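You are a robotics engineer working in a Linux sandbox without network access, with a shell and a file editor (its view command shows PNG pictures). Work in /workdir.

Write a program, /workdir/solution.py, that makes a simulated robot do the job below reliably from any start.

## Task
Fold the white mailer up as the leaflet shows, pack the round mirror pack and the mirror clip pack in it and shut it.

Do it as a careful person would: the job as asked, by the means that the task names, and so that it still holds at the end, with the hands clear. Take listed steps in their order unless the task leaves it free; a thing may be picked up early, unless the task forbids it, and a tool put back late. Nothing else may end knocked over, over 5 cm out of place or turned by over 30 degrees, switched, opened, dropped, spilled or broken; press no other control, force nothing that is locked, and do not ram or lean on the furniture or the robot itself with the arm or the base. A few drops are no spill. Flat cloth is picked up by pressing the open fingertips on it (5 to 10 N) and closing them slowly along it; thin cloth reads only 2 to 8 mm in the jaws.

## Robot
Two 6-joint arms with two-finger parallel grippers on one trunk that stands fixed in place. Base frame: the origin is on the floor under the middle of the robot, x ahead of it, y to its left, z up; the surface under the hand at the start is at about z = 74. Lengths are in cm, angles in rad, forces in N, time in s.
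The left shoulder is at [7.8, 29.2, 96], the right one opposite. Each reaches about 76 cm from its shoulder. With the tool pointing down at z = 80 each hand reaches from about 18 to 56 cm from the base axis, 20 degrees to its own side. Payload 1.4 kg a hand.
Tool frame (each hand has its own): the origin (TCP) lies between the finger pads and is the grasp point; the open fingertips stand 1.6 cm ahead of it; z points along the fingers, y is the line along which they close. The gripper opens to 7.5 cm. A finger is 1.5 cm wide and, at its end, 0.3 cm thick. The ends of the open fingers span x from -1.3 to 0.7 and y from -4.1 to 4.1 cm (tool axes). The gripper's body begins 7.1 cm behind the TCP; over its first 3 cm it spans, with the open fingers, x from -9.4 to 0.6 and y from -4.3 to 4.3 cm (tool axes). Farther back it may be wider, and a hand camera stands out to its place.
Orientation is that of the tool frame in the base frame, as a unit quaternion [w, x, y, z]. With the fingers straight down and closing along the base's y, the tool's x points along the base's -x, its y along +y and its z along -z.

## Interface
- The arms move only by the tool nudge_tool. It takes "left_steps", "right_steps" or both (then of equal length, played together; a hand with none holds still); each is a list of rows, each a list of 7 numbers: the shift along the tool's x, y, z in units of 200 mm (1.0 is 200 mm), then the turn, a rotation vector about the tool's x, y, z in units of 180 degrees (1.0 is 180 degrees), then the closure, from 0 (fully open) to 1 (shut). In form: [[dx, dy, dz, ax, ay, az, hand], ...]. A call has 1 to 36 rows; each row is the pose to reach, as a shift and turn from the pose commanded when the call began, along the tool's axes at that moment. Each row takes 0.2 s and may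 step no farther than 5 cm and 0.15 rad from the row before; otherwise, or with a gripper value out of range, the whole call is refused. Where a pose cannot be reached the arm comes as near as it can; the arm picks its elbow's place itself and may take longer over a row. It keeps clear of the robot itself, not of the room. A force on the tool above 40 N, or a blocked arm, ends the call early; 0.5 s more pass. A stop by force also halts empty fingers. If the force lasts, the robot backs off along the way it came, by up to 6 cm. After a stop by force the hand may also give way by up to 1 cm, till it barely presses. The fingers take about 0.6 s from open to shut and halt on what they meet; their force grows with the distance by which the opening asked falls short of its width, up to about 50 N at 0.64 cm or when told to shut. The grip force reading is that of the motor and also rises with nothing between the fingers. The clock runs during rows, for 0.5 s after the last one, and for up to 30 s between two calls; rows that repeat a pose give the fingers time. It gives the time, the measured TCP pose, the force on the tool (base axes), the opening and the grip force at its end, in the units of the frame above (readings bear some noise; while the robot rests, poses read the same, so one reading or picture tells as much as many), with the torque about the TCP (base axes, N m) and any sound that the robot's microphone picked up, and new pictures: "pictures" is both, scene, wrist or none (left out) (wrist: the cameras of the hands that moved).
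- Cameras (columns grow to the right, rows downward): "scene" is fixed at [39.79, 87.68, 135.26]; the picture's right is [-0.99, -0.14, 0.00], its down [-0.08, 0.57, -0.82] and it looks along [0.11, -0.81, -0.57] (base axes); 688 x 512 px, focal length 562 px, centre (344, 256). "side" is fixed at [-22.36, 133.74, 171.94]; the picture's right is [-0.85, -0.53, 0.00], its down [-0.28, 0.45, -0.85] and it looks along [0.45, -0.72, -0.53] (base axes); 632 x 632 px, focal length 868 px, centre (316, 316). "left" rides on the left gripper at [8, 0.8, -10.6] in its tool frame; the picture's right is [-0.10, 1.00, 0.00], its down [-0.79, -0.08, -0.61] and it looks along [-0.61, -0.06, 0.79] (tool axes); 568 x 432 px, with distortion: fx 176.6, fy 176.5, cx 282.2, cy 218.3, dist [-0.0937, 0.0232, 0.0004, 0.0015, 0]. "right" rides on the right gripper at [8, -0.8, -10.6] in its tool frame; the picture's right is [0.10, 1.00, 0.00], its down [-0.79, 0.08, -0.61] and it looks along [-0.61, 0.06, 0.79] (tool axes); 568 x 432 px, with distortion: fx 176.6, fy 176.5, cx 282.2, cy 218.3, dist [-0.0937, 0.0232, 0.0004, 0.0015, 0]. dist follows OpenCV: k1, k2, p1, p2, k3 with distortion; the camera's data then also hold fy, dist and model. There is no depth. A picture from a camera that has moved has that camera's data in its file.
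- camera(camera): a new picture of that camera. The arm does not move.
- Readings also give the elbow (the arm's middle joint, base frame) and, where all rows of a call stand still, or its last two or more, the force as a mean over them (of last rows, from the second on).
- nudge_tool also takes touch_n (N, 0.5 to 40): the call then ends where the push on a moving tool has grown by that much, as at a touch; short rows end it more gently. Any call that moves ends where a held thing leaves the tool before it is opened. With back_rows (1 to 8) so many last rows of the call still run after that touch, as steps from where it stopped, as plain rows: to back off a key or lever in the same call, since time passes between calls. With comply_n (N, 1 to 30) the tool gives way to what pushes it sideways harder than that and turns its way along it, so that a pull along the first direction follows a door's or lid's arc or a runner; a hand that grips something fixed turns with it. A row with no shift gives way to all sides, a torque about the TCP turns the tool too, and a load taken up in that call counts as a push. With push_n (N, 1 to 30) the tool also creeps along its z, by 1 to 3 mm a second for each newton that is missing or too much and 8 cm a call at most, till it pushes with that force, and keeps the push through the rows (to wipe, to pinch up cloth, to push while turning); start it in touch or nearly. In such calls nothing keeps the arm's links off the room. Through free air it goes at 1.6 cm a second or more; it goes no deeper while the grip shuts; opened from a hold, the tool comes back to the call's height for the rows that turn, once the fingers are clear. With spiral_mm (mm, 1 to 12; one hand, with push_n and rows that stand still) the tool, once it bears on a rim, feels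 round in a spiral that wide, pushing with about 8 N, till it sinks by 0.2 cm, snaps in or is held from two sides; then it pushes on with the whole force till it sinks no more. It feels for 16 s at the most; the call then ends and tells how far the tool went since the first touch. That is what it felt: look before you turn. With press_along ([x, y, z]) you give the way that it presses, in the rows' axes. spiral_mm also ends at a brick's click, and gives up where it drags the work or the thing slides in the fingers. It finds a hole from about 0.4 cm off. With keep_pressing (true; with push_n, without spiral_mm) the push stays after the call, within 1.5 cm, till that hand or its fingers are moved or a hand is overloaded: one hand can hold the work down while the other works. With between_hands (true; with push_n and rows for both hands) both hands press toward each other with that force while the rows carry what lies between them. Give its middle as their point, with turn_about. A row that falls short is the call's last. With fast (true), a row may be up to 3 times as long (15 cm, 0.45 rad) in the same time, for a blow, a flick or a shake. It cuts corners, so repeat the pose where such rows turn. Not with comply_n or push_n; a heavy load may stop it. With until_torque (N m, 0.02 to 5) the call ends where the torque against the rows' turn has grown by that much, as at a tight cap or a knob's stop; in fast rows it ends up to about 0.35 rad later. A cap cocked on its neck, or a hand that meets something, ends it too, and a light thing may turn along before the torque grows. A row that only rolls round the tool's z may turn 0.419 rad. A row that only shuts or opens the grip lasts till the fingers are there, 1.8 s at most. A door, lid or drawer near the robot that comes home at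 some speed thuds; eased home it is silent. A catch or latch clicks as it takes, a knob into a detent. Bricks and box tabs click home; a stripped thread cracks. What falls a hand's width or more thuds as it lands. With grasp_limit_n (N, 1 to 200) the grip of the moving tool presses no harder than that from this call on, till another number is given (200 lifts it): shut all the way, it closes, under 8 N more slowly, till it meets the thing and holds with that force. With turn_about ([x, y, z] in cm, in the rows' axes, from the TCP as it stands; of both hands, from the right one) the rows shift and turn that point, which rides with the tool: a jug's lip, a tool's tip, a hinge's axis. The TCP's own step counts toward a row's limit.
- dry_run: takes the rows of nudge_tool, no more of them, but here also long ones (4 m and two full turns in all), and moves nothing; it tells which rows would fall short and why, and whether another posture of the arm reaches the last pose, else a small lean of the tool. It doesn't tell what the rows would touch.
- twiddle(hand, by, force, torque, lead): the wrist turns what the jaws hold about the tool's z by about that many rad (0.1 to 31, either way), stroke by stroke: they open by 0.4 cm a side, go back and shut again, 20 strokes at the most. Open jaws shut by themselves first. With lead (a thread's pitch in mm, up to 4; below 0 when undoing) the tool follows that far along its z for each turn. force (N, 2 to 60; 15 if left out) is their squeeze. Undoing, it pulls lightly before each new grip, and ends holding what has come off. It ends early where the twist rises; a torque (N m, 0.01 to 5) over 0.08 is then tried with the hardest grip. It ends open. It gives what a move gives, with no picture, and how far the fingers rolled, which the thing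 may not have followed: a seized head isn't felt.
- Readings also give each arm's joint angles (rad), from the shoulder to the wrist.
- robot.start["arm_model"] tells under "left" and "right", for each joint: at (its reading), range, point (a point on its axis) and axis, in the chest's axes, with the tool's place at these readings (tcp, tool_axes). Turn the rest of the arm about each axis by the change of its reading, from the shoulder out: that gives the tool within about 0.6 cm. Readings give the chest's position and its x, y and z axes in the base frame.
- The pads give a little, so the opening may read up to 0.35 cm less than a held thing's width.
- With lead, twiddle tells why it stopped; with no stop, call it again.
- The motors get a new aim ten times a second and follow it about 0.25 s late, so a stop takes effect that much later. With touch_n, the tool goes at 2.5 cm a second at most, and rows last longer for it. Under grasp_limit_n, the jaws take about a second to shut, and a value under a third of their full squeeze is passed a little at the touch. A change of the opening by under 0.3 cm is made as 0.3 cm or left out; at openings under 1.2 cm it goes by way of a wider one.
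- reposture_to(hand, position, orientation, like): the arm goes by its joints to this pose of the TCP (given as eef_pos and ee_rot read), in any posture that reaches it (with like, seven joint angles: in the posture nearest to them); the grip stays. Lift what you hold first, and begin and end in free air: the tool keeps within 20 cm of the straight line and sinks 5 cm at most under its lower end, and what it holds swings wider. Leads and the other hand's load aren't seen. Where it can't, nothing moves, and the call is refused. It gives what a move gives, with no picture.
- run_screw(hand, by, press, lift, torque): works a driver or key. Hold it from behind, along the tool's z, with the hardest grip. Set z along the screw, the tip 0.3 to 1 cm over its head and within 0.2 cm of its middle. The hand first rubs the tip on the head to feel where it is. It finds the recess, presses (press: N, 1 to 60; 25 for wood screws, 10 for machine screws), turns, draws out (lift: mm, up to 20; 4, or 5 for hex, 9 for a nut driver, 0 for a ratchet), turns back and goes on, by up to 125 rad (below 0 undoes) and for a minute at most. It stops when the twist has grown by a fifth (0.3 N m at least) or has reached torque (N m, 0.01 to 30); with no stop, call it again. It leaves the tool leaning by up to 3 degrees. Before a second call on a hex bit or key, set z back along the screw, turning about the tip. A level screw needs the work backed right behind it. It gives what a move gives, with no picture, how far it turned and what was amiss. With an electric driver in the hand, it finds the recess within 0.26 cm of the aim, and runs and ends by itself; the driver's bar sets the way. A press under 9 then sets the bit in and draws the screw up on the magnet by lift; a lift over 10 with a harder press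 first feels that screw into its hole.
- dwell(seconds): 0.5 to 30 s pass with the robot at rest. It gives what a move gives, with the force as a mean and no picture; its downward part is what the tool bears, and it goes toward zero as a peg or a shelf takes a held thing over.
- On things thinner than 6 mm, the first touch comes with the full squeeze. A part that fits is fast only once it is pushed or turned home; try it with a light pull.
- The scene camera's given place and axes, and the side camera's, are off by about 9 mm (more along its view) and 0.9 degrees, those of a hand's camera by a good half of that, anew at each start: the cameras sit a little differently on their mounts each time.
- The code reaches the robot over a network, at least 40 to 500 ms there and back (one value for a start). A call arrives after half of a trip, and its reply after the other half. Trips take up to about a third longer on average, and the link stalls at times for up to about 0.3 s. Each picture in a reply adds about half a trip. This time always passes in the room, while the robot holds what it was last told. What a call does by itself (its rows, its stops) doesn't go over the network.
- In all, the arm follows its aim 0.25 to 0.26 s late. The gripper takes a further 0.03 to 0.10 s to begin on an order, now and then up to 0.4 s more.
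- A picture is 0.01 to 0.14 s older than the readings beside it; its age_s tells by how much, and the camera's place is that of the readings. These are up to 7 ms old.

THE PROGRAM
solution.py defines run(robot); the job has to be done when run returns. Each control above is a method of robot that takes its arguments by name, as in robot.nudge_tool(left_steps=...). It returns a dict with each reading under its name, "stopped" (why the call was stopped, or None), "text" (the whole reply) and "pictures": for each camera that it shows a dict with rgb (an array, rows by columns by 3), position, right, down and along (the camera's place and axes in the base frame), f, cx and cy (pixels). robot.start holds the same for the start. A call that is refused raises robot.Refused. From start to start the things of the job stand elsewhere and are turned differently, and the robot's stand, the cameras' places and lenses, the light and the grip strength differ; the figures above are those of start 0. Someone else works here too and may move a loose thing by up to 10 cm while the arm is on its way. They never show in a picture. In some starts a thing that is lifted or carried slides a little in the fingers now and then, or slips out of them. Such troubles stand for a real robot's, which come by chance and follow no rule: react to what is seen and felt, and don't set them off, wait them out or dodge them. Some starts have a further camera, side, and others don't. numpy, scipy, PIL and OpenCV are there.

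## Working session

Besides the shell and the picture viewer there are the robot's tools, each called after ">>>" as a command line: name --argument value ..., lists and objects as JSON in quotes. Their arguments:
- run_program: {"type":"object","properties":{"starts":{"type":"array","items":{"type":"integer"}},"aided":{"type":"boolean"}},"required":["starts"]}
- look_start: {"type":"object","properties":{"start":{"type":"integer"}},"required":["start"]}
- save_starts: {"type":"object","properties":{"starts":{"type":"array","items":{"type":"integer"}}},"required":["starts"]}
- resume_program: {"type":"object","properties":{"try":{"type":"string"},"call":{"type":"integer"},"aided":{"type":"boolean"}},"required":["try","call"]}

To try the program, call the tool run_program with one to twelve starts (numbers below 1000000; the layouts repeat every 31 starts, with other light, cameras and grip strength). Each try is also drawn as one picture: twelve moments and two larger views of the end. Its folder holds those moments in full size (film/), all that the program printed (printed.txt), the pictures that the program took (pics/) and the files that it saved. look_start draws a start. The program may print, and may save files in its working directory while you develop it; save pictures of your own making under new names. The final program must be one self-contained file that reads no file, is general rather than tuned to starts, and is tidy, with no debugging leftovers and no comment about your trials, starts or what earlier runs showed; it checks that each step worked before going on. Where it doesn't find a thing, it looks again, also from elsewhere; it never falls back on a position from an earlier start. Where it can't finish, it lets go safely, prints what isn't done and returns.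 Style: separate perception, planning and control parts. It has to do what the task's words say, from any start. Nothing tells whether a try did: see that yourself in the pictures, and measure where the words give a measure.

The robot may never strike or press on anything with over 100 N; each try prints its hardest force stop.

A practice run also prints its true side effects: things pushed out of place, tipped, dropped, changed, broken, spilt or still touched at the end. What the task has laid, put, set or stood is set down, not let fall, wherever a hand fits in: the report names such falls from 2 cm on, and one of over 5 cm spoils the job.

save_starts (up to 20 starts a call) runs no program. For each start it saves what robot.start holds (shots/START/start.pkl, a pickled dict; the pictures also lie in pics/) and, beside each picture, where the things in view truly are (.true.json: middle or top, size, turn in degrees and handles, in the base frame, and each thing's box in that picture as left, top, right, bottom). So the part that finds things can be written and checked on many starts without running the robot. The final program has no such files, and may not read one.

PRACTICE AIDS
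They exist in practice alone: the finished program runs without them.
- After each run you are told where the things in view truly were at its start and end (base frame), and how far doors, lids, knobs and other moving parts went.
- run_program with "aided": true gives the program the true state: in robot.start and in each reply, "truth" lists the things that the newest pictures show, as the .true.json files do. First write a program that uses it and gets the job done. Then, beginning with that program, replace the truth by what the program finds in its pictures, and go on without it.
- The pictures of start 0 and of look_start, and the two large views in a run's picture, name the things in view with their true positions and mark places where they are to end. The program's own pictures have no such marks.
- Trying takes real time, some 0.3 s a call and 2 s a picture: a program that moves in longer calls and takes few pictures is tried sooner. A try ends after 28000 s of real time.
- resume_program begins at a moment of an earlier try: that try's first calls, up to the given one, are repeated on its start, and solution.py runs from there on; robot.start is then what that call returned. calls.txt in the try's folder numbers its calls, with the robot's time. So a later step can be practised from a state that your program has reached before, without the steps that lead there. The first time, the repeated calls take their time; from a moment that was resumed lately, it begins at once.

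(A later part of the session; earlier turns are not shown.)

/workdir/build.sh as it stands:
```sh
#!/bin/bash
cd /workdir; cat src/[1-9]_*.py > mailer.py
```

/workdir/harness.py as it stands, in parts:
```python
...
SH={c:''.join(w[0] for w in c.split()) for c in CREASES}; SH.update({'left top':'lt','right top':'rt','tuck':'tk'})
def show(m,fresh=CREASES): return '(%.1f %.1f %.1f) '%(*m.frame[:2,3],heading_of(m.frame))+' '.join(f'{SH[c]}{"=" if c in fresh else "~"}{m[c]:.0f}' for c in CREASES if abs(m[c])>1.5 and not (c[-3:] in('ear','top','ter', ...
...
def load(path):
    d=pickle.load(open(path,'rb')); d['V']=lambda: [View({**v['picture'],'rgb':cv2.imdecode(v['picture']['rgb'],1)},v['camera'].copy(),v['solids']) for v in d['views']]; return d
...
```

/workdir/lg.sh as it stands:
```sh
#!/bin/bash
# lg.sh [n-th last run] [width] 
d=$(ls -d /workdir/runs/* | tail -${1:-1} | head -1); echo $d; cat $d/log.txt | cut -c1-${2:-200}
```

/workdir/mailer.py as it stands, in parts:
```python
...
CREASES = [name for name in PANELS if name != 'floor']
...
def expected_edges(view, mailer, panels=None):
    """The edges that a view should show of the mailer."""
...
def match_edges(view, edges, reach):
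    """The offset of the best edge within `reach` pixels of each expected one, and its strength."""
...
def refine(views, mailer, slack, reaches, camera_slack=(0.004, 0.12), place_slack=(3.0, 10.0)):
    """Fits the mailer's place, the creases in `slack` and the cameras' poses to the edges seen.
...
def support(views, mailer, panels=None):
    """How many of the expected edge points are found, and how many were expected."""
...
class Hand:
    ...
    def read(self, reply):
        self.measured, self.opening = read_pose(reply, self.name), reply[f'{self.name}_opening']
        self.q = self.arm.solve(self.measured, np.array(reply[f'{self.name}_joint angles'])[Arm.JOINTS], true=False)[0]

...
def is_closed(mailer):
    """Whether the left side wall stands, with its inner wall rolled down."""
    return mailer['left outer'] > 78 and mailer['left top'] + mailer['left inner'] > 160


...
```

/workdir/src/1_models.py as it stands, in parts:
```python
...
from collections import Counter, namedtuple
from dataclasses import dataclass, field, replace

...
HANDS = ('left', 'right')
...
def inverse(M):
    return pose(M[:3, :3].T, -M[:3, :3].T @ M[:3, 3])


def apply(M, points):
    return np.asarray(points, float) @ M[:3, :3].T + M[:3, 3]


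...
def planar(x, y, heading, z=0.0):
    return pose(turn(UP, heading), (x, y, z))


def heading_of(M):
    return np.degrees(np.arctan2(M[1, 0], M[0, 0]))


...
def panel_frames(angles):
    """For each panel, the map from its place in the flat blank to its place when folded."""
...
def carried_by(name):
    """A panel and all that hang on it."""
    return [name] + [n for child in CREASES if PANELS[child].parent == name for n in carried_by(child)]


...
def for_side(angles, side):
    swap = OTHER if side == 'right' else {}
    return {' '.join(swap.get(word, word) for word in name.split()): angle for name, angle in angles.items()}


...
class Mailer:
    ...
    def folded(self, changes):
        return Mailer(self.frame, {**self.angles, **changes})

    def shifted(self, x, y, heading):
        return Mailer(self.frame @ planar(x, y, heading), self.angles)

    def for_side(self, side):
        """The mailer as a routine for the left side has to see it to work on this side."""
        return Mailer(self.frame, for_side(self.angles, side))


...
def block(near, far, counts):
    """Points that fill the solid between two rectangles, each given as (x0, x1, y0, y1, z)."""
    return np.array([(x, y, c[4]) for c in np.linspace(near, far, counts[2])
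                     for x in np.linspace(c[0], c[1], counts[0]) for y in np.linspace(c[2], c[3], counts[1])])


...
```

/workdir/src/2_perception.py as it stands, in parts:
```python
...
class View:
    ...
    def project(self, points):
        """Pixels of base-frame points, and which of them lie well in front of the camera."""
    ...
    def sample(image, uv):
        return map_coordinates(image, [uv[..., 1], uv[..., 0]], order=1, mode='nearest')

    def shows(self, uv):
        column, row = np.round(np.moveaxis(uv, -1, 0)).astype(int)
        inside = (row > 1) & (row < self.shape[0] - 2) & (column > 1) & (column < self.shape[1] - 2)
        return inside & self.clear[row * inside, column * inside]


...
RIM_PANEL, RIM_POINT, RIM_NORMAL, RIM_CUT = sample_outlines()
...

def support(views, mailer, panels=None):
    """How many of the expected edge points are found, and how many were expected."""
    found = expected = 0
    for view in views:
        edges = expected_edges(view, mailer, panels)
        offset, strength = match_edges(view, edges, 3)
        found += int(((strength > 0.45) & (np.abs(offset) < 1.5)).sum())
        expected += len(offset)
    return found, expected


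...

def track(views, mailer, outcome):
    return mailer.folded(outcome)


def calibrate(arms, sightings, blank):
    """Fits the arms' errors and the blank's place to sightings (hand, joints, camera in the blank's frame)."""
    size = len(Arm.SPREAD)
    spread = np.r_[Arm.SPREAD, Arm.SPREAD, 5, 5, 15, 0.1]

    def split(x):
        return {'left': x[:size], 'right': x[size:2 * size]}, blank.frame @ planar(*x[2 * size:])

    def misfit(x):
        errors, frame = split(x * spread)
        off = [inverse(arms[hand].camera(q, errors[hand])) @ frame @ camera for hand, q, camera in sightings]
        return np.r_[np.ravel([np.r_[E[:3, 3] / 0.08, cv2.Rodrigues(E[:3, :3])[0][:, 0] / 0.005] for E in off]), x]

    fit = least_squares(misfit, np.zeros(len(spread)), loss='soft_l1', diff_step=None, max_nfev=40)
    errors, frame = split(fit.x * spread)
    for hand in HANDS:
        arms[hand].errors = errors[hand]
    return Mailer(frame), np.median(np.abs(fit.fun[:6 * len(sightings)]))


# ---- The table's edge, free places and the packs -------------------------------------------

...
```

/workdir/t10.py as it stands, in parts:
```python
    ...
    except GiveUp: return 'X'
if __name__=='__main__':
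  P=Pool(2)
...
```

>>> run_program --starts '[1,8]' --aided true

```text
start 1: the program ran to its end; ended at 811 s after 332 calls; force stops 0; side effects: none; picture: runs/075_start1/film.png
truly, at the start (base frame, cm): white mailer middle [41.9, 0.4, 74.1], turned -102.0 degrees; round mirror pack middle [47.3, 37.3, 75.0], turned 138.0 degrees; white mailer inside top [42.3, 0.3, 74.3], turned -102.0 degrees; mirror clip pack middle [47.7, -33.3, 75.0], turned -54.0 degrees; white mailer right front ear middle [29.4, -10.8, 74.1], turned to -0.0 degrees (shut 90.0, open 0.0); white mailer left front ear middle [35.0, 15.6, 74.1], turned to -0.0 degrees (shut 90.0, open 0.0); white mailer right outer wall middle [38.9, -13.5, 74.1], turned to 0.0 degrees (shut 90.0, open 0.0); white mailer right wall top middle [38.1, -17.1, 74.1], turned to 0.0 degrees (shut 90.0, open 0.0); white mailer left wall top middle [45.6, 17.9, 74.1], turned to 0.0 degrees (shut 90.0, open 0.0); white mailer left outer wall middle [44.8, 14.3, 74.1], turned to 0.0 degrees (shut 90.0, open 0.0); white mailer right inner wall middle [37.4, -20.7, 74.1], turned to 0.0 degrees (shut 90.0, open 0.0); white mailer left inner wall middle [46.3, 21.4, 74.1], turned to 0.0 degrees (shut 90.0, open 0.0); white mailer front wall middle [32.1, 2.4, 74.1], turned to 0.0 degrees (shut 90.0, open 0.0); white mailer right back ear middle [48.7, -14.9, 74.1], turned to 0.0 degrees (shut 90.0, open 0.0); white mailer left back ear middle [54.3, 11.5, 74.1], turned to 0.0 degrees (shut 90.0, open 0.0); white mailer back wall middle [51.7, -1.7, 74.1], turned to -0.0 degrees (shut 90.0, open 0.0)
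truly, at the end (base frame, cm): white mailer middle [40.5, -1.0, 74.1], turned -89.0 degrees; round mirror pack middle [37.9, 43.4, 75.0], turned 160.0 degrees; white mailer inside top [40.9, -1.0, 74.3], turned -89.0 degrees; mirror clip pack middle [37.1, -43.6, 75.0], turned 20.0 degrees; white mailer left inner wall middle [40.3, 11.2, 81.9], turned to 36.4 degrees (shut 90.0, open 0.0); white mailer left wall top middle [40.3, 14.0, 79.7], turned to 56.8 degrees (shut 90.0, open 0.0); white mailer right front ear middle [37.1, -12.0, 77.4], turned to 80.7 degrees (shut 90.0, open 0.0); white mailer left front ear middle [36.7, 9.6, 77.4], turned to 87.4 degrees (shut 90.0, open 0.0); white mailer left outer wall middle [40.3, 12.0, 76.8], turned to 50.8 degrees (shut 90.0, open 0.0); white mailer left lid wing middle [50.3, 11.4, 86.7], turned to 14.2 degrees (shut 90.0, open 0.0); white mailer right inner wall middle [40.9, -22.5, 74.2], turned to -0.1 degrees (shut 90.0, open 0.0); white mailer right wall top middle [40.9, -18.8, 74.2], turned to 0.2 degrees (shut 90.0, open 0.0); white mailer right lid wing middle [51.3, -13.0, 86.4], turned to 0.0 degrees (shut 90.0, open 0.0); white mailer right outer wall middle [40.8, -15.2, 74.2], turned to 0.5 degrees (shut 90.0, open 0.0); white mailer right back ear middle [44.5, -11.7, 77.5], turned to 83.3 degrees (shut 90.0, open 0.0); white mailer left back ear middle [44.1, 9.8, 77.5], turned to 85.2 degrees (shut 90.0, open 0.0)
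truly, parts that move: white mailer right front ear turns from 90 (shut) to 0 (open) degrees: -0 at the start, -68.8 to 136.6 on the way, 80.7 at the end; white mailer left front ear turns from 90 (shut) to 0 (open) degrees: -0 at the start, -68.8 to 135.7 on the way, 87.4 at the end; white mailer right outer wall turns from 90 (shut) to 0 (open) degrees: 0 at the start, 0 to 0.5 on the way, 0.5 at the end; white mailer right wall top turns from 90 (shut) to 0 (open) degrees: 0 at the start, 0 to 0.3 on the way, 0.2 at the end; white mailer left wall top turns from 90 (shut) to 0 (open) degrees: 0 at the start, -0.8 to 98.6 on the way, 56.8 at the end; white mailer left outer wall turns from 90 (shut) to 0 (open) degrees: 0 at the start, -0.1 to 90.4 on the way, 50.8 at the end; white mailer right inner wall turns from 90 (shut) to 0 (open) degrees: 0 at the start, -0.1 to 0 on the way, -0.1 at the end; white mailer left inner wall turns from 90 (shut) to 0 (open) degrees: 0 at the start, 0 to 64.1 on the way, 36.4 at the end
calibration 16 misfit 0.33
Trouble with lifting the left wall: the fingers did not catch the edge of a flap
Trouble with closing the left wall: stopped in row 8 (left hand): the held thing left the tool
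Trouble with closing the left wall: stopped in row 8 (left hand): the held thing left the tool
Trouble with closing the left wall: stopped in row 8 (left hand): the held thing left the tool
Trouble with closing the left wall: stopped in row 8 (left hand): the held thing left the tool
Gave up (closing the left wall failed 4 times). Not done: folding the tray, packing, shutting the lid.

start 8: the program ran to its end; ended at 1423 s after 578 calls; force stops 0; side effects: none; picture: runs/075_start8/film.png
truly, at the start (base frame, cm): white mailer middle [46.3, 6.8, 74.1], turned -51.0 degrees; round mirror pack middle [48.7, 37.5, 75.0], turned -66.0 degrees; white mailer inside top [46.6, 7.1, 74.3], turned -51.0 degrees; mirror clip pack middle [47.0, -31.8, 75.0], turned 175.0 degrees; white mailer front wall middle [38.5, 0.6, 74.1], turned to 0.0 degrees (shut 90.0, open 0.0); white mailer right front ear middle [47.0, -9.9, 74.1], turned to -0.0 degrees (shut 90.0, open 0.0); white mailer left front ear middle [30.1, 11.2, 74.1], turned to -0.0 degrees (shut 90.0, open 0.0); white mailer left inner wall middle [32.8, 23.6, 74.1], turned to 0.0 degrees (shut 90.0, open 0.0); white mailer right outer wall middle [55.2, -4.3, 74.1], turned to 0.0 degrees (shut 90.0, open 0.0); white mailer right wall top middle [57.5, -7.1, 74.1], turned to 0.0 degrees (shut 90.0, open 0.0); white mailer left wall top middle [35.1, 20.8, 74.1], turned to 0.0 degrees (shut 90.0, open 0.0); white mailer right inner wall middle [59.7, -10.0, 74.1], turned to 0.0 degrees (shut 90.0, open 0.0); white mailer left outer wall middle [37.4, 17.9, 74.1], turned to 0.0 degrees (shut 90.0, open 0.0); white mailer left back ear middle [45.6, 23.5, 74.1], turned to 0.0 degrees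 (shut 90.0, open 0.0); white mailer back wall middle [54.1, 13.1, 74.1], turned to -0.0 degrees (shut 90.0, open 0.0); white mailer right back ear middle [62.4, 2.5, 74.1], turned to 0.0 degrees (shut 90.0, open 0.0)
truly, at the end (base frame, cm): white mailer middle [38.2, -2.1, 74.1], turned -1.0 degrees; round mirror pack middle [32.8, -2.4, 75.3], turned -178.0 degrees; white mailer inside top [38.2, -1.7, 74.3], turned -1.0 degrees; mirror clip pack middle [40.0, -2.3, 75.3], turned 2.0 degrees; white mailer lid middle [38.2, 4.1, 87.3], turned to 1.4 degrees (shut 90.0, open 0.0); white mailer left lid wing middle [29.0, 1.7, 87.4], turned to 100.4 degrees (shut 90.0, open 0.0); white mailer tuck flap middle [38.2, 1.3, 95.5], turned to 53.8 degrees (shut 90.0, open 0.0); white mailer back wall middle [38.2, 4.4, 77.5], turned to 91.1 degrees (shut 90.0, open 0.0); white mailer front wall middle [38.1, -8.8, 77.5], turned to 89.5 degrees (shut 90.0, open 0.0); white mailer left wall top middle [27.6, -2.0, 80.9], turned to 81.0 degrees (shut 90.0, open 0.0); white mailer left front ear middle [27.6, -5.7, 77.4], turned to 89.6 degrees (shut 90.0, open 0.0); white mailer right lid wing middle [47.6, 1.5, 87.4], turned to 97.6 degrees (shut 90.0, open 0.0); white mailer left inner wall middle [28.0, -2.0, 77.7], turned to 98.3 degrees (shut 90.0, open 0.0); white mailer left outer wall middle [27.3, -2.0, 77.5], turned to 89.7 degrees (shut 90.0, open 0.0); white mailer right back ear middle [48.8, 1.3, 77.3], turned to 88.1 degrees (shut 90.0, open 0.0); white mailer right front ear middle [48.8, -5.9, 77.4], turned to 86.9 degrees (shut 90.0, open 0.0)
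truly, parts that move: white mailer front wall turns from 90 (shut) to 0 (open) degrees: 0 at the start, 0 to 159.3 on the way, 89.5 at the end; white mailer right front ear turns from 90 (shut) to 0 (open) degrees: -0 at the start, -72.1 to 138.2 on the way, 86.9 at the end; white mailer left front ear turns from 90 (shut) to 0 (open) degrees: -0 at the start, -72.1 to 138.1 on the way, 89.6 at the end; white mailer left inner wall turns from 90 (shut) to 0 (open) degrees: 0 at the start, -0.1 to 109.9 on the way, 98.3 at the end; white mailer right outer wall turns from 90 (shut) to 0 (open) degrees: 0 at the start, -0.6 to 90.4 on the way, 51.7 at the end; white mailer right wall top turns from 90 (shut) to 0 (open) degrees: 0 at the start, -1.7 to 99.6 on the way, 48.8 at the end; white mailer left wall top turns from 90 (shut) to 0 (open) degrees: 0 at the start, -1.5 to 91.4 on the way, 81 at the end; white mailer right inner wall turns from 90 (shut) to 0 (open) degrees: 0 at the start, -0.1 to 110.2 on the way, 69.1 at the end
calibration 16 misfit 0.36
Gave up (lowering the lid failed 4 times). Not done: shutting the lid.
```

```bash
cd /workdir && ./lg.sh 2 170; ./lg.sh 1 170
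```

```text
/workdir/runs/075_start1
[35 69] PRINT calibration 16 misfit 0.33
[37 69] SURVEY (41.3 0.7 -11.6)  z 74.03 edge 22.0 true (41.9 0.4 -12.0)  40s
[39 76]   pack round  [45.53 37.82 74.03] 48 true [46.48 37.59 75.03] 138.0 0
[40 77] == moving the round mirror pack aside 
[44 81]   pack round  [46.47 37.56 74.03] 138 true [46.48 37.59 75.03] 138.0 0
[53 96]   pack round  [36.67 43.76 74.03] 160 true [37.04 43.63 75.03] 160.0 0
[56 100]   pack mirror [ 46.61 -33.45  74.03] 126 true [ 47.3  -33.01  75.03] 126.0 0
[57 102] == moving the mirror clip pack aside 
[61 106]   pack mirror [ 47.18 -32.84  74.03] 127 true [ 47.3  -33.01  75.03] 126.0 0
[70 124]   pack mirror [ 36.53 -43.5   74.03] 21 true [ 36.76 -43.37  75.03] 20.0 0
[76 130]   true (41.3 0.6 -11.6)  
[76 130] == moving the mailer for back 
[88 150]   true (34.7 5.7 -2.9)  
[88 150] == lifting a wing 
[100 178]   true (34.5 5.6 -3.1) lw~16 
[100 178] == raising the back wall 
[115 244]   true (33.9 5.9 0.1) b=83 l=-27 lbe=-40 lw=14 rbe=-40 
[115 244] == moving the mailer for front 
[126 262]   true (39.5 1.6 0.3) b=83 l=-29 lbe=-38 lw=14 rbe=-38 
[126 262] == lifting the front wall 
[140 305]   true (39.7 1.6 0.3) f=14 b=83 l=-29 lbe=-38 lw=14 rbe=-38 
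[140 305] == raising the front wall 
[152 361]   true (40.4 1.9 -3.1) f=95 b=82 l=-29 lfe=-39 lbe=-38 lw=14 rfe=-39 rbe=-39 
[152 361] == easing the front wall 
[160 382]   true (40.4 1.9 -3.1) f=86 b=82 l=-29 lfe=-39 lbe=-38 lw=15 rfe=-39 rbe=-39 
[160 382] == folding the left front ear 
[170 423]   true (40.4 1.9 -3.1) f=82 b=82 l=-29 lfe=81 lbe=-38 lw=15 rfe=-39 rbe=-39 
[170 423] == folding the left back ear 
[181 467]   true (40.4 1.9 -3.1) f=82 b=82 l=-29 lfe=81 lbe=83 lw=15 rfe=-39 rbe=-39 
[181 467] == folding the right front ear 
[191 508]   true (40.4 1.9 -3.1) f=80 b=82 l=-29 lfe=81 lbe=83 lw=15 rfe=81 rbe=-38 
[191 508] == folding the right back ear 
[202 553]   true (40.4 1.9 -3.1) f=80 b=76 l=-29 lfe=81 lbe=83 lw=15 rfe=81 rbe=84 
[202 553] == lifting the left wall 
[217 591] PRINT Trouble with lifting the left wall: the fingers did not catch the edge of a flap
[229 601]   true (40.3 2.7 -3.9) f=80 b=76 l=-29 lfe=80 lbe=83 lw=15 rfe=81 rbe=84 
[230 604] == moving the mailer for tray 
[240 623]   true (40.1 -0.0 -0.5) f=89 b=77 l=-29 lfe=80 lbe=83 lw=15 rfe=81 rbe=84 
[240 623] == lifting the left wall 1
[252 655]   true (40.0 0.3 -0.2) f=89 b=77 l=-30 lfe=80 lbe=83 lw=15 li=17 rfe=81 rbe=84 
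[252 655] == righting the back wall 
[262 671]   true (40.1 0.3 0.3) f=89 b=91 l=-29 lfe=80 lbe=82 lw=15 li=17 rfe=81 rbe=84 
[262 671] == closing the left wall 
[265 689]   ! stopped in row 8 (left hand): the held thing left the tool; the commanded pose is now the measured one
[265 689]   STOP stopped in row 8 (left hand): the held thing left the tool; the commanded pose is now the measured one
[265 689] PRINT Trouble with closing the left wall: stopped in row 8 (left hand): the held thing left the tool
[278 704]   true (40.1 -0.0 0.9) f=86 b=85 l=-29 lfe=83 lbe=84 lw=15 lo=48 lt=53 li=28 rfe=81 rbe=84 
[278 704] == closing the left wall 1
[281 723]   ! stopped in row 8 (left hand): the held thing left the tool; the commanded pose is now the measured one
[281 723]   STOP stopped in row 8 (left hand): the held thing left the tool; the commanded pose is now the measured one
[281 723] PRINT Trouble with closing the left wall: stopped in row 8 (left hand): the held thing left the tool
[294 738]   true (40.0 -0.4 1.4) f=86 b=87 l=-30 lfe=84 lbe=85 lw=14 lo=50 lt=56 li=30 rfe=81 rbe=83 
[294 738] == closing the left wall 2
[297 756]   ! stopped in row 8 (left hand): the held thing left the tool; the commanded pose is now the measured one
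[297 756]   STOP stopped in row 8 (left hand): the held thing left the tool; the commanded pose is now the measured one
[297 756] PRINT Trouble with closing the left wall: stopped in row 8 (left hand): the held thing left the tool
[310 771]   true (40.0 -0.5 1.1) f=91 b=85 l=-29 lbe=84 lw=14 lo=50 lt=57 li=31 rfe=81 rbe=83 
[310 771] == closing the left wall 3
[313 790]   ! stopped in row 8 (left hand): the held thing left the tool; the commanded pose is now the measured one
[313 790]   STOP stopped in row 8 (left hand): the held thing left the tool; the commanded pose is now the measured one
[313 790] PRINT Trouble with closing the left wall: stopped in row 8 (left hand): the held thing left the tool
[326 805]   true (39.9 -0.7 1.4) f=90 b=88 l=-30 lbe=85 lw=14 lo=51 lt=57 li=36 rfe=81 rbe=83 
[326 805] == closing the left wall 4
[326 805] PRINT Gave up (closing the left wall failed 4 times). Not done: folding the tray, packing, shutting the lid.
[332 811] END
/workdir/runs/075_start8
[35 70] PRINT calibration 16 misfit 0.36
[37 70] SURVEY (46.2 6.3 38.3)  z 74.02 edge 27.0 true (46.3 6.8 38.7)  40s
[39 76]   pack round  [48.52 37.01 74.02] 24 true [48.85 36.93 75.02] 114.0 0
[40 78] == moving the round mirror pack aside 
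[44 83]   pack round  [51.23 38.44 74.02] 23 true [51.97 39.01 75.12] 114.0 0
[46 91]   pack round  [54.21 40.38 74.02] 24 true [54.28 40.49 75.02] 115.0 0
[48 95]   pack round  [54.21 40.64 74.02] 24 true [54.28 40.49 75.02] 115.0 0
[57 114]   pack round  [37.44 43.74 74.02] 71 true [37.5  43.72 75.02] 161.0 0
[60 118]   pack mirror [ 45.67 -32.88  74.02] 174 true [ 46.65 -32.35  75.02] 175.0 0
[61 120] == moving the mirror clip pack aside 
[65 124]   pack mirror [ 46.58 -32.5   74.02] 175 true [ 46.65 -32.35  75.02] 175.0 0
[74 140]   pack mirror [ 36.19 -43.92  74.02] 20 true [ 36.46 -43.38  75.02] 21.0 0
[80 146]   true (46.2 6.3 38.2)  
[80 146] == moving the mailer for back 
[98 172]   true (39.0 5.9 17.1)  
[98 172] == moving the mailer for back 1
[115 196]   true (36.9 5.9 10.3)  
[115 196] == moving the mailer for back 2
[125 213]   true (35.5 6.2 5.4)  
[125 213] == moving the mailer for back 3
[133 228]   true (35.0 6.4 3.3)  
[133 228] == lifting a wing 
[145 257]   true (35.0 6.4 3.3) lw~16 
[145 257] == raising the back wall 
[160 324]   true (34.6 6.6 6.2) b=84 l=-26 lbe=-41 lw=14 rbe=-41 
[160 324] == moving the mailer for front 
[173 345]   true (41.9 4.5 1.7) b=83 l=-28 lbe=-39 lw=14 rbe=-39 
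[173 345] == lifting the front wall 
[185 383]   true (41.8 4.5 2.0) f=15 b=83 l=-28 lbe=-39 lw=14 rbe=-39 
[185 383] == raising the front wall 
[197 440]   true (42.5 4.7 -2.0) f=95 b=83 l=-28 lfe=-41 lbe=-39 lw=14 rfe=-41 rbe=-40 
[198 444] == moving the mailer for tray 
[208 462]   true (40.1 0.2 -0.4) f=89 b=83 l=-28 lfe=-41 lbe=-39 lw=14 rfe=-41 rbe=-39 
[208 462] == easing the front wall 
[216 484]   true (40.1 0.2 -0.4) f=85 b=83 l=-28 lfe=-41 lbe=-39 lw=14 rfe=-41 rbe=-39 
[216 484] == folding the left front ear 
[226 525]   true (40.1 0.2 -0.4) f=83 b=83 l=-28 lfe=82 lbe=-39 lw=14 rfe=-41 rbe=-39 
[226 525] == folding the left back ear 
[237 569]   true (40.1 0.2 -0.4) f=83 b=83 l=-28 lfe=82 lbe=82 lw=14 rfe=-41 rbe=-39 
[237 569] == folding the right front ear 
[247 610]   true (40.1 0.2 -0.4) f=81 b=83 l=-29 lfe=82 lbe=82 lw=15 rfe=82 rbe=-39 
[247 610] == folding the right back ear 
[258 655]   true (40.1 0.2 -0.4) f=81 b=77 l=-28 lfe=82 lbe=82 lw=15 rfe=82 rbe=82 
[258 655] == lifting the left wall 
[270 684]   true (40.1 0.3 -0.4) f=81 b=77 l=-28 lfe=82 lbe=82 lw=15 li=13 rfe=82 rbe=81 
[270 684] == righting the back wall 
[280 700]   true (40.2 0.3 0.1) f=81 b=92 l=-29 lfe=82 lbe=81 lw=15 li=13 rfe=82 rbe=81 
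[280 700] == righting the front wall 
[290 716]   true (40.2 0.3 0.1) f=92 b=91 l=-28 lfe=82 lbe=81 lw=15 li=13 rfe=82 rbe=81 
[290 716] == closing the left wall 
[303 761]   ! heard: click, click
[310 770]   true (40.2 0.2 0.1) f=88 b=88 l=-29 lw=14 lt=82 li=98 rfe=82 rbe=81 
[310 770] == lifting the right wall 
[322 798]   true (40.3 0.2 0.2) f=88 b=87 l=-30 lw=14 lt=82 li=98 rfe=82 rbe=82 rt=-2 ri=13 
[322 798] == closing the right wall 
[342 852]   true (40.3 0.2 0.1) f=88 b=88 l=-30 lw=14 lt=82 li=98 rt=69 ri=109 
[344 855]   pack round  [37.28 43.94 74.02] 162 true [37.5  43.72 75.02] 161.0 0
[350 859]   true (40.3 0.2 0.1) f=88 b=88 l=-30 lw=14 lt=82 li=98 rt=69 ri=109 
[351 861] == packing the round mirror pack 
[353 865]   pack round  [37.39 43.99 74.02] 70 true [37.5  43.72 75.02] 161.0 0
[362 885]   pack round  [40.88  4.11 74.32] 89 true [40.72  4.49 75.32] 90.0 0
[365 891]   pack mirror [ 35.82 -43.73  74.02] 21 true [ 36.46 -43.38  75.02] 21.0 0
[371 895]   true (40.3 0.2 0.1) f=88 b=88 l=-30 lw=14 lt=82 li=98 rt=69 ri=109 
[372 897] == packing the mirror clip pack 
[374 901]   pack mirror [ 36.16 -43.96  74.02] 21 true [ 36.46 -43.38  75.02] 21.0 0
[383 922]   pack mirror [41.02 -3.13 74.32] 91 true [40.66 -3.41 75.32] 91.0 0
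[389 929]   true (40.3 0.2 0.1) f=88 b=88 l=-30 lw=14 lt=82 li=98 rt=69 ri=109 
[389 929] == creasing the left wing 
[404 968]   true (40.5 0.1 -1.0) f=88 b~88 l=-18 lw=57 lt=81 li=98 rt=65 ri=86 
[404 968] == folding the left wing 
[414 1012]   true (41.1 -0.3 -4.9) f=88 b~88 l=-18 lw=101 lt=81 li=98 rt=65 ri=82 
[414 1012] == creasing the right wing 
[429 1051]   true (41.1 -0.4 -4.9) f=88 b~88 l=-17 lw=101 lt=81 li=98 rw=57 rt=65 ri=82 
[429 1051] == folding the right wing 
[439 1095]   true (41.9 0.0 -0.2) f=88 b~88 l=-17 lw=101 lt=81 li=98 rw=101 rt=64 ri=79 
[440 1098] == moving the mailer for tuck 
[450 1116]   true (42.0 -2.2 19.0) f=90 b~88 l=-18 lw=101 lt=81 li=98 rw=101 rt=64 ri=78 
[450 1116] == creasing the tuck flap 
[465 1175]   true (42.0 -2.3 18.4) f=89 b~88 l=-17 tk=54 lw=101 lt=81 li=98 rw=101 rt=63 ri=78 
[466 1178] == moving the mailer for shut 
[476 1200]   true (38.3 -2.5 88.6) f=90 b=90 l=-18 tk=54 lw=101 lt=81 li=98 rw=101 ro=51 rt=52 ri=64 
[476 1200] == lowering the lid 
[488 1228]   true (38.5 -8.6 79.6) f=90 b=91 tk=54 lw=101 lt=81 li=98 rw=100 ro~51 rt~52 ri=67 
[489 1230] == moving the mailer for shut 
[500 1254]   true (38.4 -2.9 88.8) f=90 b=91 tk=54 lw=101 lt=81 li=98 rw=100 ro~51 rt~52 ri=67 
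[500 1254] == lowering the lid 1
[512 1281]   true (38.4 -9.8 77.9) f=90 b=91 tk=54 lw=101 lt=81 li=98 rw=100 ro~51 rt=48 ri=70 
[513 1284] == moving the mailer for shut 
[524 1307]   true (38.2 -2.8 88.8) f=90 b=91 tk=54 lw=101 lt=81 li=98 rw=100 ro~51 rt~48 ri~70 
[524 1307] == lowering the lid 2
[536 1335]   true (38.0 -10.5 81.1) f=90 b=91 l=2 tk=54 lw=100 lt=81 li=98 rw=99 ro~51 rt~48 ri=69 
[537 1338] == moving the mailer for shut 
[548 1361]   true (38.2 -2.7 89.0) f=90 b=91 tk=54 lw=100 lt=81 li=98 rw=99 ro~51 rt~48 ri~69 
[548 1361] == lowering the lid 3
[560 1389]   true (38.0 -10.8 80.4) f=90 b=91 l=3 tk=54 lw=100 lt=81 li=98 rw=98 ro~51 rt~48 ri=69 
[561 1392] == moving the mailer for shut 
[572 1416]   true (38.0 -2.6 89.0) f=90 b=91 tk=54 lw=100 lt=81 li=98 rw=98 ro~51 rt~48 ri~69 
[572 1416] == lowering the lid 4
[572 1416] PRINT Gave up (lowering the lid failed 4 times). Not done: shutting the lid.
[578 1422] END
```

```bash
cd /workdir && cat > t12.py <<'F'
import harness,glob,sys,time
from harness import *
def draw(V,m,name,extra=None):
    ims=[]
    for v in V:
        im=cv2.resize(np.ascontiguousarray(v.picture['rgb'][...,::-1]),None,fx=2,fy=2,interpolation=cv2.INTER_CUBIC)
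        e=expected_edges(v,m); off,st=match_edges(v,e,3); ok=(st>0.45)&(np.abs(off)<1.5)
        for uv,k in zip(e.uv,ok): cv2.circle(im,tuple(int(round(x*8)) for x in uv*2+0.5),10,(0,200,0) if k else (0,0,255),-1,cv2.LINE_AA,3)
        ims.append(im[60:760,100:1036])
    cv2.imwrite(name,np.hstack(ims))
if __name__=='__main__':
    for f in sys.argv[1:]:
        d=load(f); V=d['V'](); t0=time.time(); m=refine(V,d['true'],{c:8 for c in CREASES},(10,6,4,3,3)); print(f,show(d['true'],d['fresh']),'\n    ',show(m),support(V,m),'%.2f'%(time.time()-t0))
        draw(V,m,'v/d%d.png'%sys.argv.index(f))
F
python3 t12.py runs/075_start8/look0342.pkl runs/075_start8/look0476.pkl runs/075_start8/look0439.pkl; python3 -c "
import cv2,numpy as np
cv2.imwrite('v/m.png',cv2.resize(np.vstack([cv2.imread('v/d%d.png'%i) for i in (1,2,3)]),None,fx=.8,fy=.8,interpolation=cv2.INTER_AREA))"
```

```text
runs/075_start8/look0342.pkl (40.3 0.2 0.1) f=88 b=88 l=-30 lw=14 lt=82 li=98 rt=69 ri=109 
     (40.3 0.1 -0.1) f=89 b=91 l=-33 lfe=83 lw=11 lt=77 li=98 rfe=82 rbe=84 rw=-3 rt=61 ri=109 (377, 455) 0.14
runs/075_start8/look0476.pkl (38.3 -2.5 88.6) f=90 b=90 l=-18 tk=54 lw=101 lt=81 li=98 rw=101 ro=51 rt=52 ri=64 
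     (38.5 -2.4 89.2) f=91 b=92 l=-19 tk=58 lw=102 lt=81 li=98 rw=107 ro=52 rt=55 ri=63 (363, 425) 0.09
runs/075_start8/look0439.pkl (41.9 0.0 -0.2) f=88 b~88 l=-17 lw=101 lt=81 li=98 rw=101 rt=64 ri=79 
     (42.1 0.2 -0.2) f=89 b=92 l=-18 tk=3 lfe=83 lw=103 lt=79 li=98 rw=102 rt=61 ri=84 (459, 547) 0.11
```

View /workdir/v/m.png

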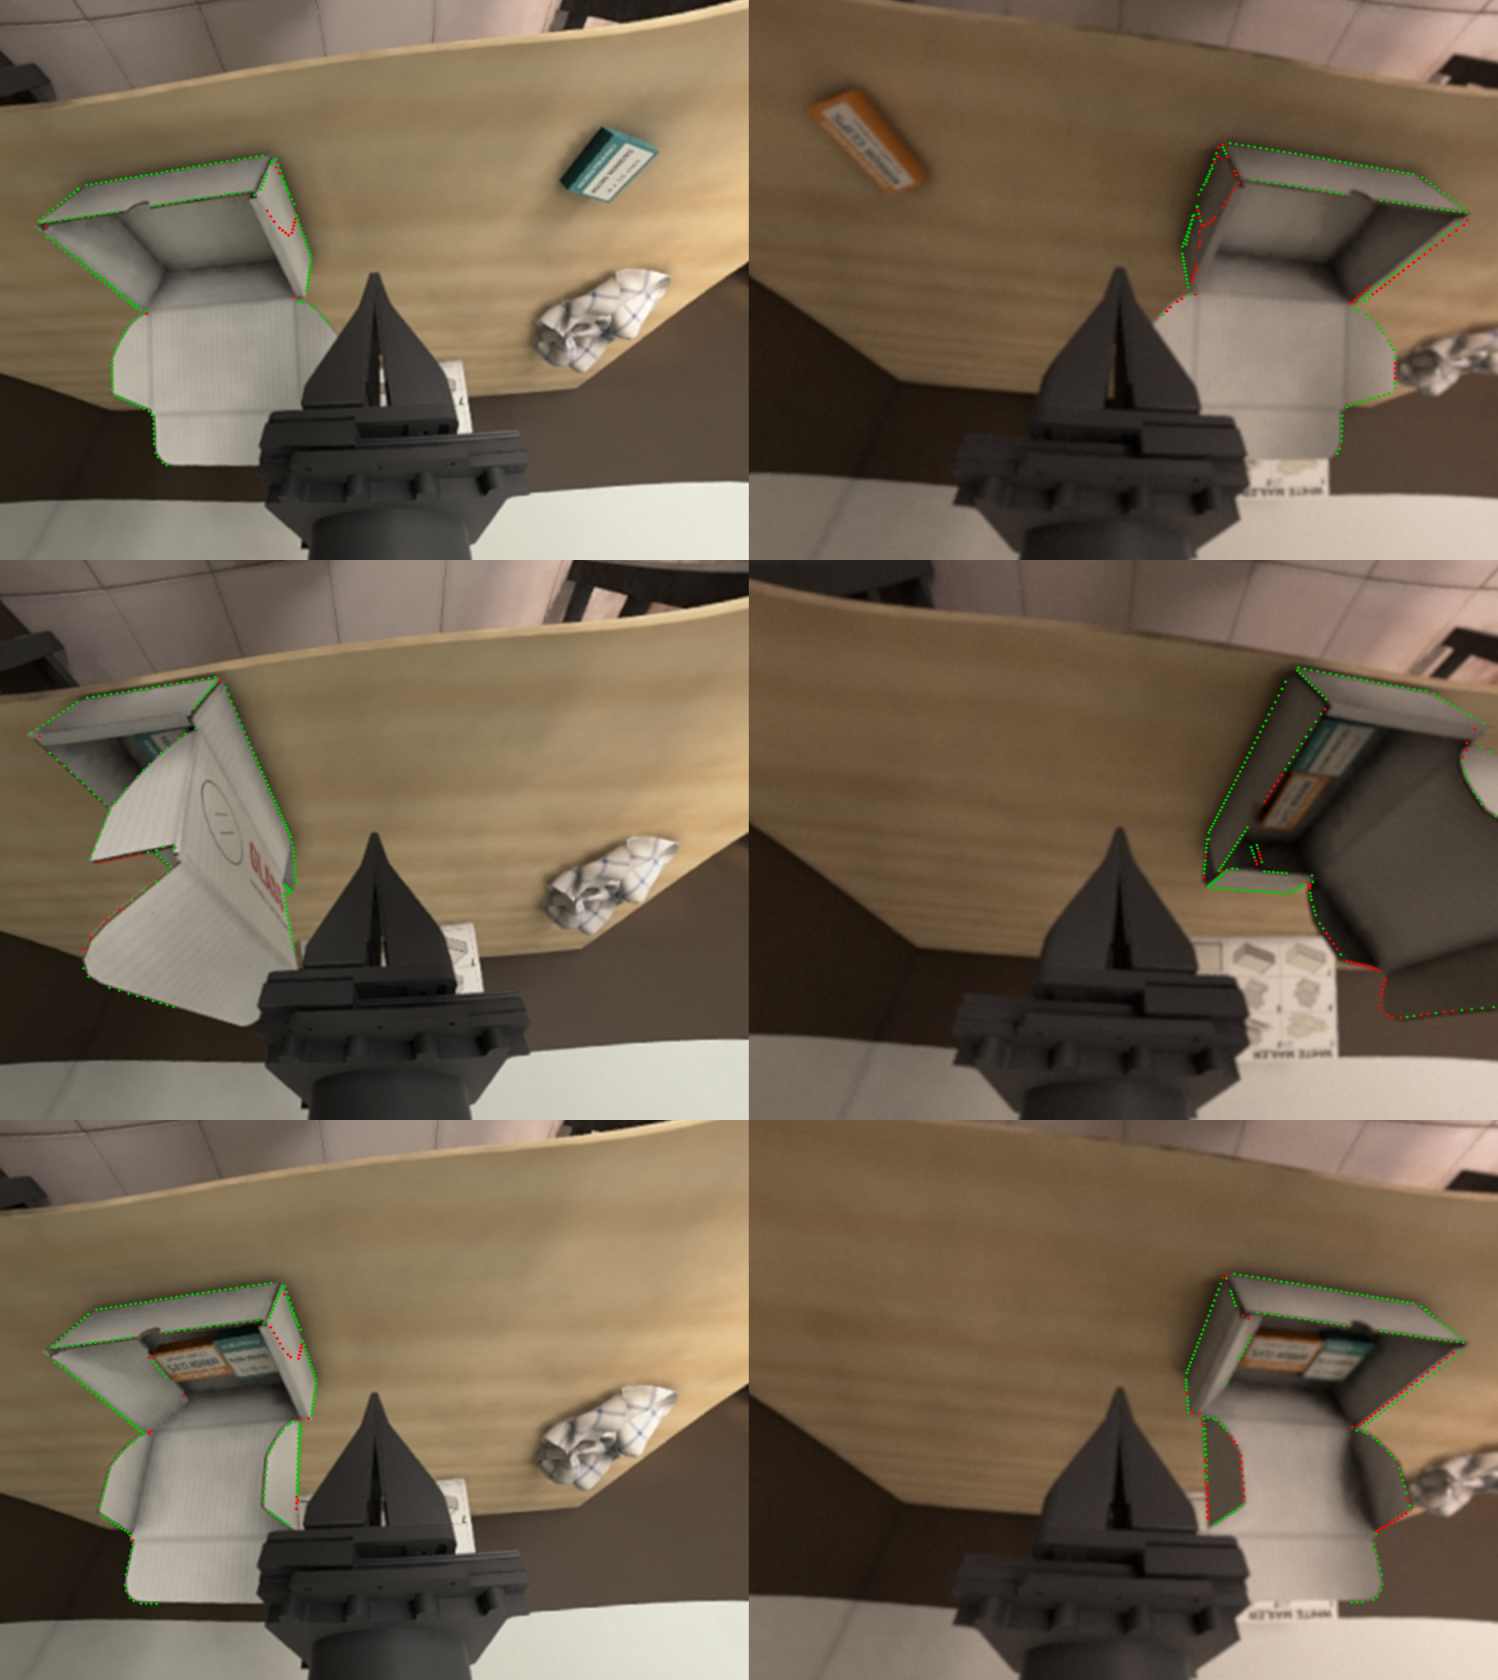

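```bash
cd /workdir && python3 - <<'F'
import re
p='src/2_perception.py'; s=open(p).read()
old=s[s.index("def track(views, mailer, outcome):"):s.index("def calibrate(")]
s=s.replace(old,'')
new='''# ---- Following the mailer while it is folded -----------------------------------------------

CREASE_RANGES = {'front': (0, 110), 'back': (0, 100), 'lid': (-50, 92), 'tuck': (0, 110), 'ear': (-60, 100),
                 'wing': (0, 125), 'outer': (0, 92), 'top': (0, 90), 'inner': (0, 110)}


def evidence(views, mailer, panels=None, tolerance=1.5):
    found, expected = support(views, mailer, panels, tolerance)
    return found - 0.6 * (expected - found)


def search_place(views, mailer):
    """The mailer shifted so that most of its outlines lie on white."""
    frames = np.array(list(panel_frames(mailer.angles).values()))[RIM_PANEL]
    points = (np.einsum('nij,nj->ni', frames[:, :3, :3], RIM_POINT - 0.6 * RIM_NORMAL) + frames[:, :3, 3])[::3]
    shifts = block((-14, 14, -14, 14, 0), (-14, 14, -14, 14, 0), (21, 21, 1))
    best = (-np.inf, None)
    for heading in range(-30, 31, 5):
        cloud = apply(mailer.frame, apply(planar(0, 0, heading), points) + shifts[:, None])
        scores = 0
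        for view in views:
            uv, ahead = view.project(cloud)
            scores = scores + (np.minimum(view.sample(view.whiteness, uv), 0.4) * ahead * view.shows(uv)).sum(1)
        if scores.max() > best[0]:
            best = (scores.max(), mailer.shifted(*shifts[scores.argmax(), :2], heading))
    return best[1]


def scan_crease(views, mailer, crease):
    """The mailer with the angle at a crease that the views bear out best; in doubt it stays."""
    panels = carried_by(crease) if crease != 'back' else ['back', 'left back ear', 'right back ear']
    low, high = CREASE_RANGES[crease.split()[-1]]
    other = max((mailer.folded({crease: angle}) for angle in range(low, high + 1, 4)),
                key=lambda guess: evidence(views, guess, panels, 2.5))
    return other if evidence(views, other, panels, 2.5) > evidence(views, mailer, panels, 2.5) + 6 else mailer


def track(views, mailer, outcome, fixed=()):
    """The mailer as the views show it, or None. The creases in `outcome` may have gone to the angles given there."""
    slack = {crease: 9 if crease in outcome else 4 for crease in CREASES if crease not in fixed}

    def fit(guess):
        own = [copy(view) for view in views]
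        return own, refine(own, guess, slack, (12, 8, 5, 3, 3))

    guesses = [mailer.folded(outcome), mailer][:1 + bool(outcome)]
    views, mailer = max(map(fit, guesses + [search_place(views, guess) for guess in guesses]), key=lambda f: evidence(*f))
    for crease in slack:
        found, expected = support(views, mailer, [crease])
        if crease in outcome or found < 0.5 * expected - 3:
            mailer = scan_crease(views, mailer, crease)
    views, mailer = fit(mailer)
    found, expected = support(views, mailer)
    return mailer if found > max(60, 0.55 * expected) else None


'''
s=s.replace("# ---- The table's edge, free places",new+"# ---- The table's edge, free places")
s=s.replace("def support(views, mailer, panels=None):","def support(views, mailer, panels=None, tolerance=1.5):").replace("(np.abs(offset) < 1.5)).sum())","(np.abs(offset) < tolerance)).sum())")
open(p,'w').write(s)
p='src/1_models.py'; s=open(p).read()
s=s.replace("from dataclasses import","from copy import copy\nfrom dataclasses import")
open(p,'w').write(s)
F
./build.sh
cat > t13.py <<'F'
import harness,glob,sys,time
from harness import *
from t12 import draw
# chained tracking over a run's looks
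def fixed_of(m): return [f'{s} {p}' for s in HANDS if is_closed(m.for_side(s)) for p in ('outer','top','inner','front ear','back ear')]
def diff(m,d):
    t=d['true']; E=inverse(t.frame)@m.frame
    return '(%.1f %.1f %.1f) '%(*E[:2,3],heading_of(E))+' '.join(f'{SH[c]}:{m[c]:.0f}/{t[c]:.0f}' for c in d['fresh'] if abs(m[c]-t[c])>3.5)
if __name__=='__main__':
  for run in sys.argv[1:]:
    prev=None
    for f in sorted(glob.glob(f'runs/{run}/look*.pkl')):
        d=load(f); V=d['V'](); t0=time.time(); prior=Mailer(d['mailer'].frame,(prev or d['mailer']).angles)
        m=track(V,prior,d['outcome'],fixed_of(prior)); 
        print(f[-8:-4],diff(m,d) if m else None,m and '%d%%'%(100*np.divide(*support(V,m))),'%.1fs'%(time.time()-t0)); prev=m or d['true']
F
export OMP_NUM_THREADS=1; (python3 t13.py 075_start1 > v/a.txt &  python3 t13.py 075_start8 > v/b.txt; wait); cat v/a.txt v/b.txt
```

```text
0076 (0.0 -0.0 -0.1)  52% 0.9s
0088 (0.1 0.0 0.1)  24% 0.9s
0100 (0.1 0.0 -0.0)  30% 1.8s
0115 (0.1 -0.1 -0.1) l:-30/-27 41% 3.1s
0126 (0.1 -0.0 0.1)  42% 1.0s
0140 (0.1 0.0 0.0) b:86/83 l:-33/-29 59% 2.0s
0152 (0.0 -0.0 0.1)  34% 2.6s
0160 (0.1 -0.0 0.2)  46% 2.0s
0170 (0.1 -0.1 -0.1)  44% 2.1s
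0181 (0.1 -0.2 -0.1)  42% 2.1s
0191 (0.0 0.0 0.2) rfe:-0/81 59% 1.9s
0202 (-0.0 0.1 0.1) rfe:-1/81 54% 1.9s
0229 (0.0 -0.1 -0.0) rfe:-1/81 39% 1.9s
0240 (0.0 0.1 0.4) rfe:-1/81 57% 1.0s
0252 (0.1 -0.1 -0.1) rfe:-2/81 49% 2.0s
0262 (0.0 -0.0 0.2) rfe:-1/81 68% 1.9s
0278 (0.1 -0.0 0.0) lt:-2/53 li:86/28 rfe:-1/81 42% 2.7s
0294 (0.1 -0.0 -0.1) lt:0/56 li:90/30 rfe:-1/81 43% 3.0s
0310 (0.1 -0.1 0.0) lt:-1/57 li:92/31 rfe:-2/81 44% 3.2s
0326 (0.2 -0.0 -0.1) lt:1/57 li:97/36 rfe:-1/81 42% 3.2s
0080 (0.0 -0.1 0.2)  59% 0.9s
0098 (0.0 0.0 0.3)  61% 0.9s
0115 (0.1 -0.0 0.1)  51% 1.3s
0125 (0.1 -0.0 -0.1)  50% 1.4s
0133 (0.1 -0.0 0.1)  49% 1.1s
0145 (0.0 -0.1 -0.0)  57% 2.3s
0160 (0.0 -0.1 -0.2) lfe:15/0 50% 3.4s
0173 (0.1 -0.1 0.2)  46% 1.0s
0185 (0.0 0.0 -0.1)  43% 2.0s
0197 (0.1 -0.1 0.1)  47% 2.4s
0208 (-0.0 -0.0 0.2)  39% 1.0s
0216 (0.1 -0.1 0.2)  36% 1.9s
0226 (0.0 -0.2 -0.1)  53% 1.9s
0237 (0.1 -0.2 -0.1)  50% 1.9s
0247 (0.0 -0.1 0.2)  32% 1.8s
0258 (0.0 0.0 0.1)  35% 2.0s
0270 (-0.1 -0.1 0.1) l:-31/-28 57% 1.9s
0280 (0.0 -0.1 0.3) rfe:-0/82 51% 1.9s
0290 (-0.0 -0.0 0.3) rfe:-1/82 57% 1.7s
0310 (0.1 -0.0 0.1) lfe:82/90 lt:42/82 rfe:-1/82 38% 3.0s
0322 (-0.0 0.0 -0.1) lfe:82/90 lt:43/82 rfe:-1/82 36% 2.5s
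0342 (0.1 0.0 -0.2) lfe:82/90 lt:44/82 rfe:82/90 ri:97/109 27% 3.6s
0350 (0.0 -0.1 -0.2) lfe:82/90 lt:45/82 rfe:82/90 ri:97/109 44% 1.1s
0371 (-0.0 -0.0 -0.2) lfe:83/90 lt:48/82 rfe:82/90 ri:97/109 49% 0.9s
0389 (0.0 0.0 -0.2) lfe:82/90 lt:50/82 rfe:82/90 ri:97/109 52% 0.9s
0404 (0.1 -0.0 -0.1) lfe:82/90 lt:50/81 rfe:82/89 ri:97/86 36% 2.1s
0414 (0.1 -0.1 -0.4) lfe:83/90 lt:52/81 rfe:82/89 ri:97/82 53% 2.2s
0429 (0.2 0.0 -0.0) lfe:83/90 lt:52/81 rfe:82/89 ri:97/82 38% 2.2s
0439 (0.2 0.2 -0.0) lfe:83/90 lt:53/81 rfe:82/89 ri:97/79 44% 2.1s
0450 (0.2 0.2 -0.2) lfe:83/90 lt:50/81 rfe:82/89 ri:97/78 37% 1.1s
0465 (0.1 0.1 0.1) lt:50/81 rfe:82/89 ri:97/78 45% 2.2s
0476 (0.2 -0.2 0.7) tk:58/54 lfe:81/90 lt:45/81 li:91/98 rfe:82/87 rw:107/101 ro:89/51 rt:66/52 ri:97/64 24% 1.2s
0488 (0.1 -0.0 0.5) lfe:85/90 lt:44/81 rfe:82/87 rw:106/100 ri:97/67 37% 2.9s
0500 (0.1 -0.1 0.5) lfe:83/90 lt:46/81 rfe:82/87 rw:106/100 ri:97/67 24% 0.9s
0512 (0.1 0.0 0.3) lfe:85/90 lt:44/81 rfe:82/87 rw:106/100 rt:66/48 ri:97/70 40% 2.1s
0524 (0.2 -0.1 0.6) lfe:83/90 lt:41/81 li:93/98 rfe:82/87 rw:106/100 22% 0.9s
0536 (0.1 -0.1 0.3) l:7/2 lfe:85/90 lt:43/81 li:102/98 rfe:82/87 ri:97/69 46% 2.8s
0548 (0.2 -0.1 0.6) lfe:83/90 lt:40/81 rfe:82/87 rw:105/99 24% 0.9s
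0560 (0.2 -0.0 0.5) lfe:85/90 lt:40/81 rfe:82/87 rw:105/98 ri:97/69 33% 2.2s
0572 (0.1 -0.1 0.5) lfe:85/90 lt:37/81 rfe:82/87 rw:104/98 19% 0.9s
```

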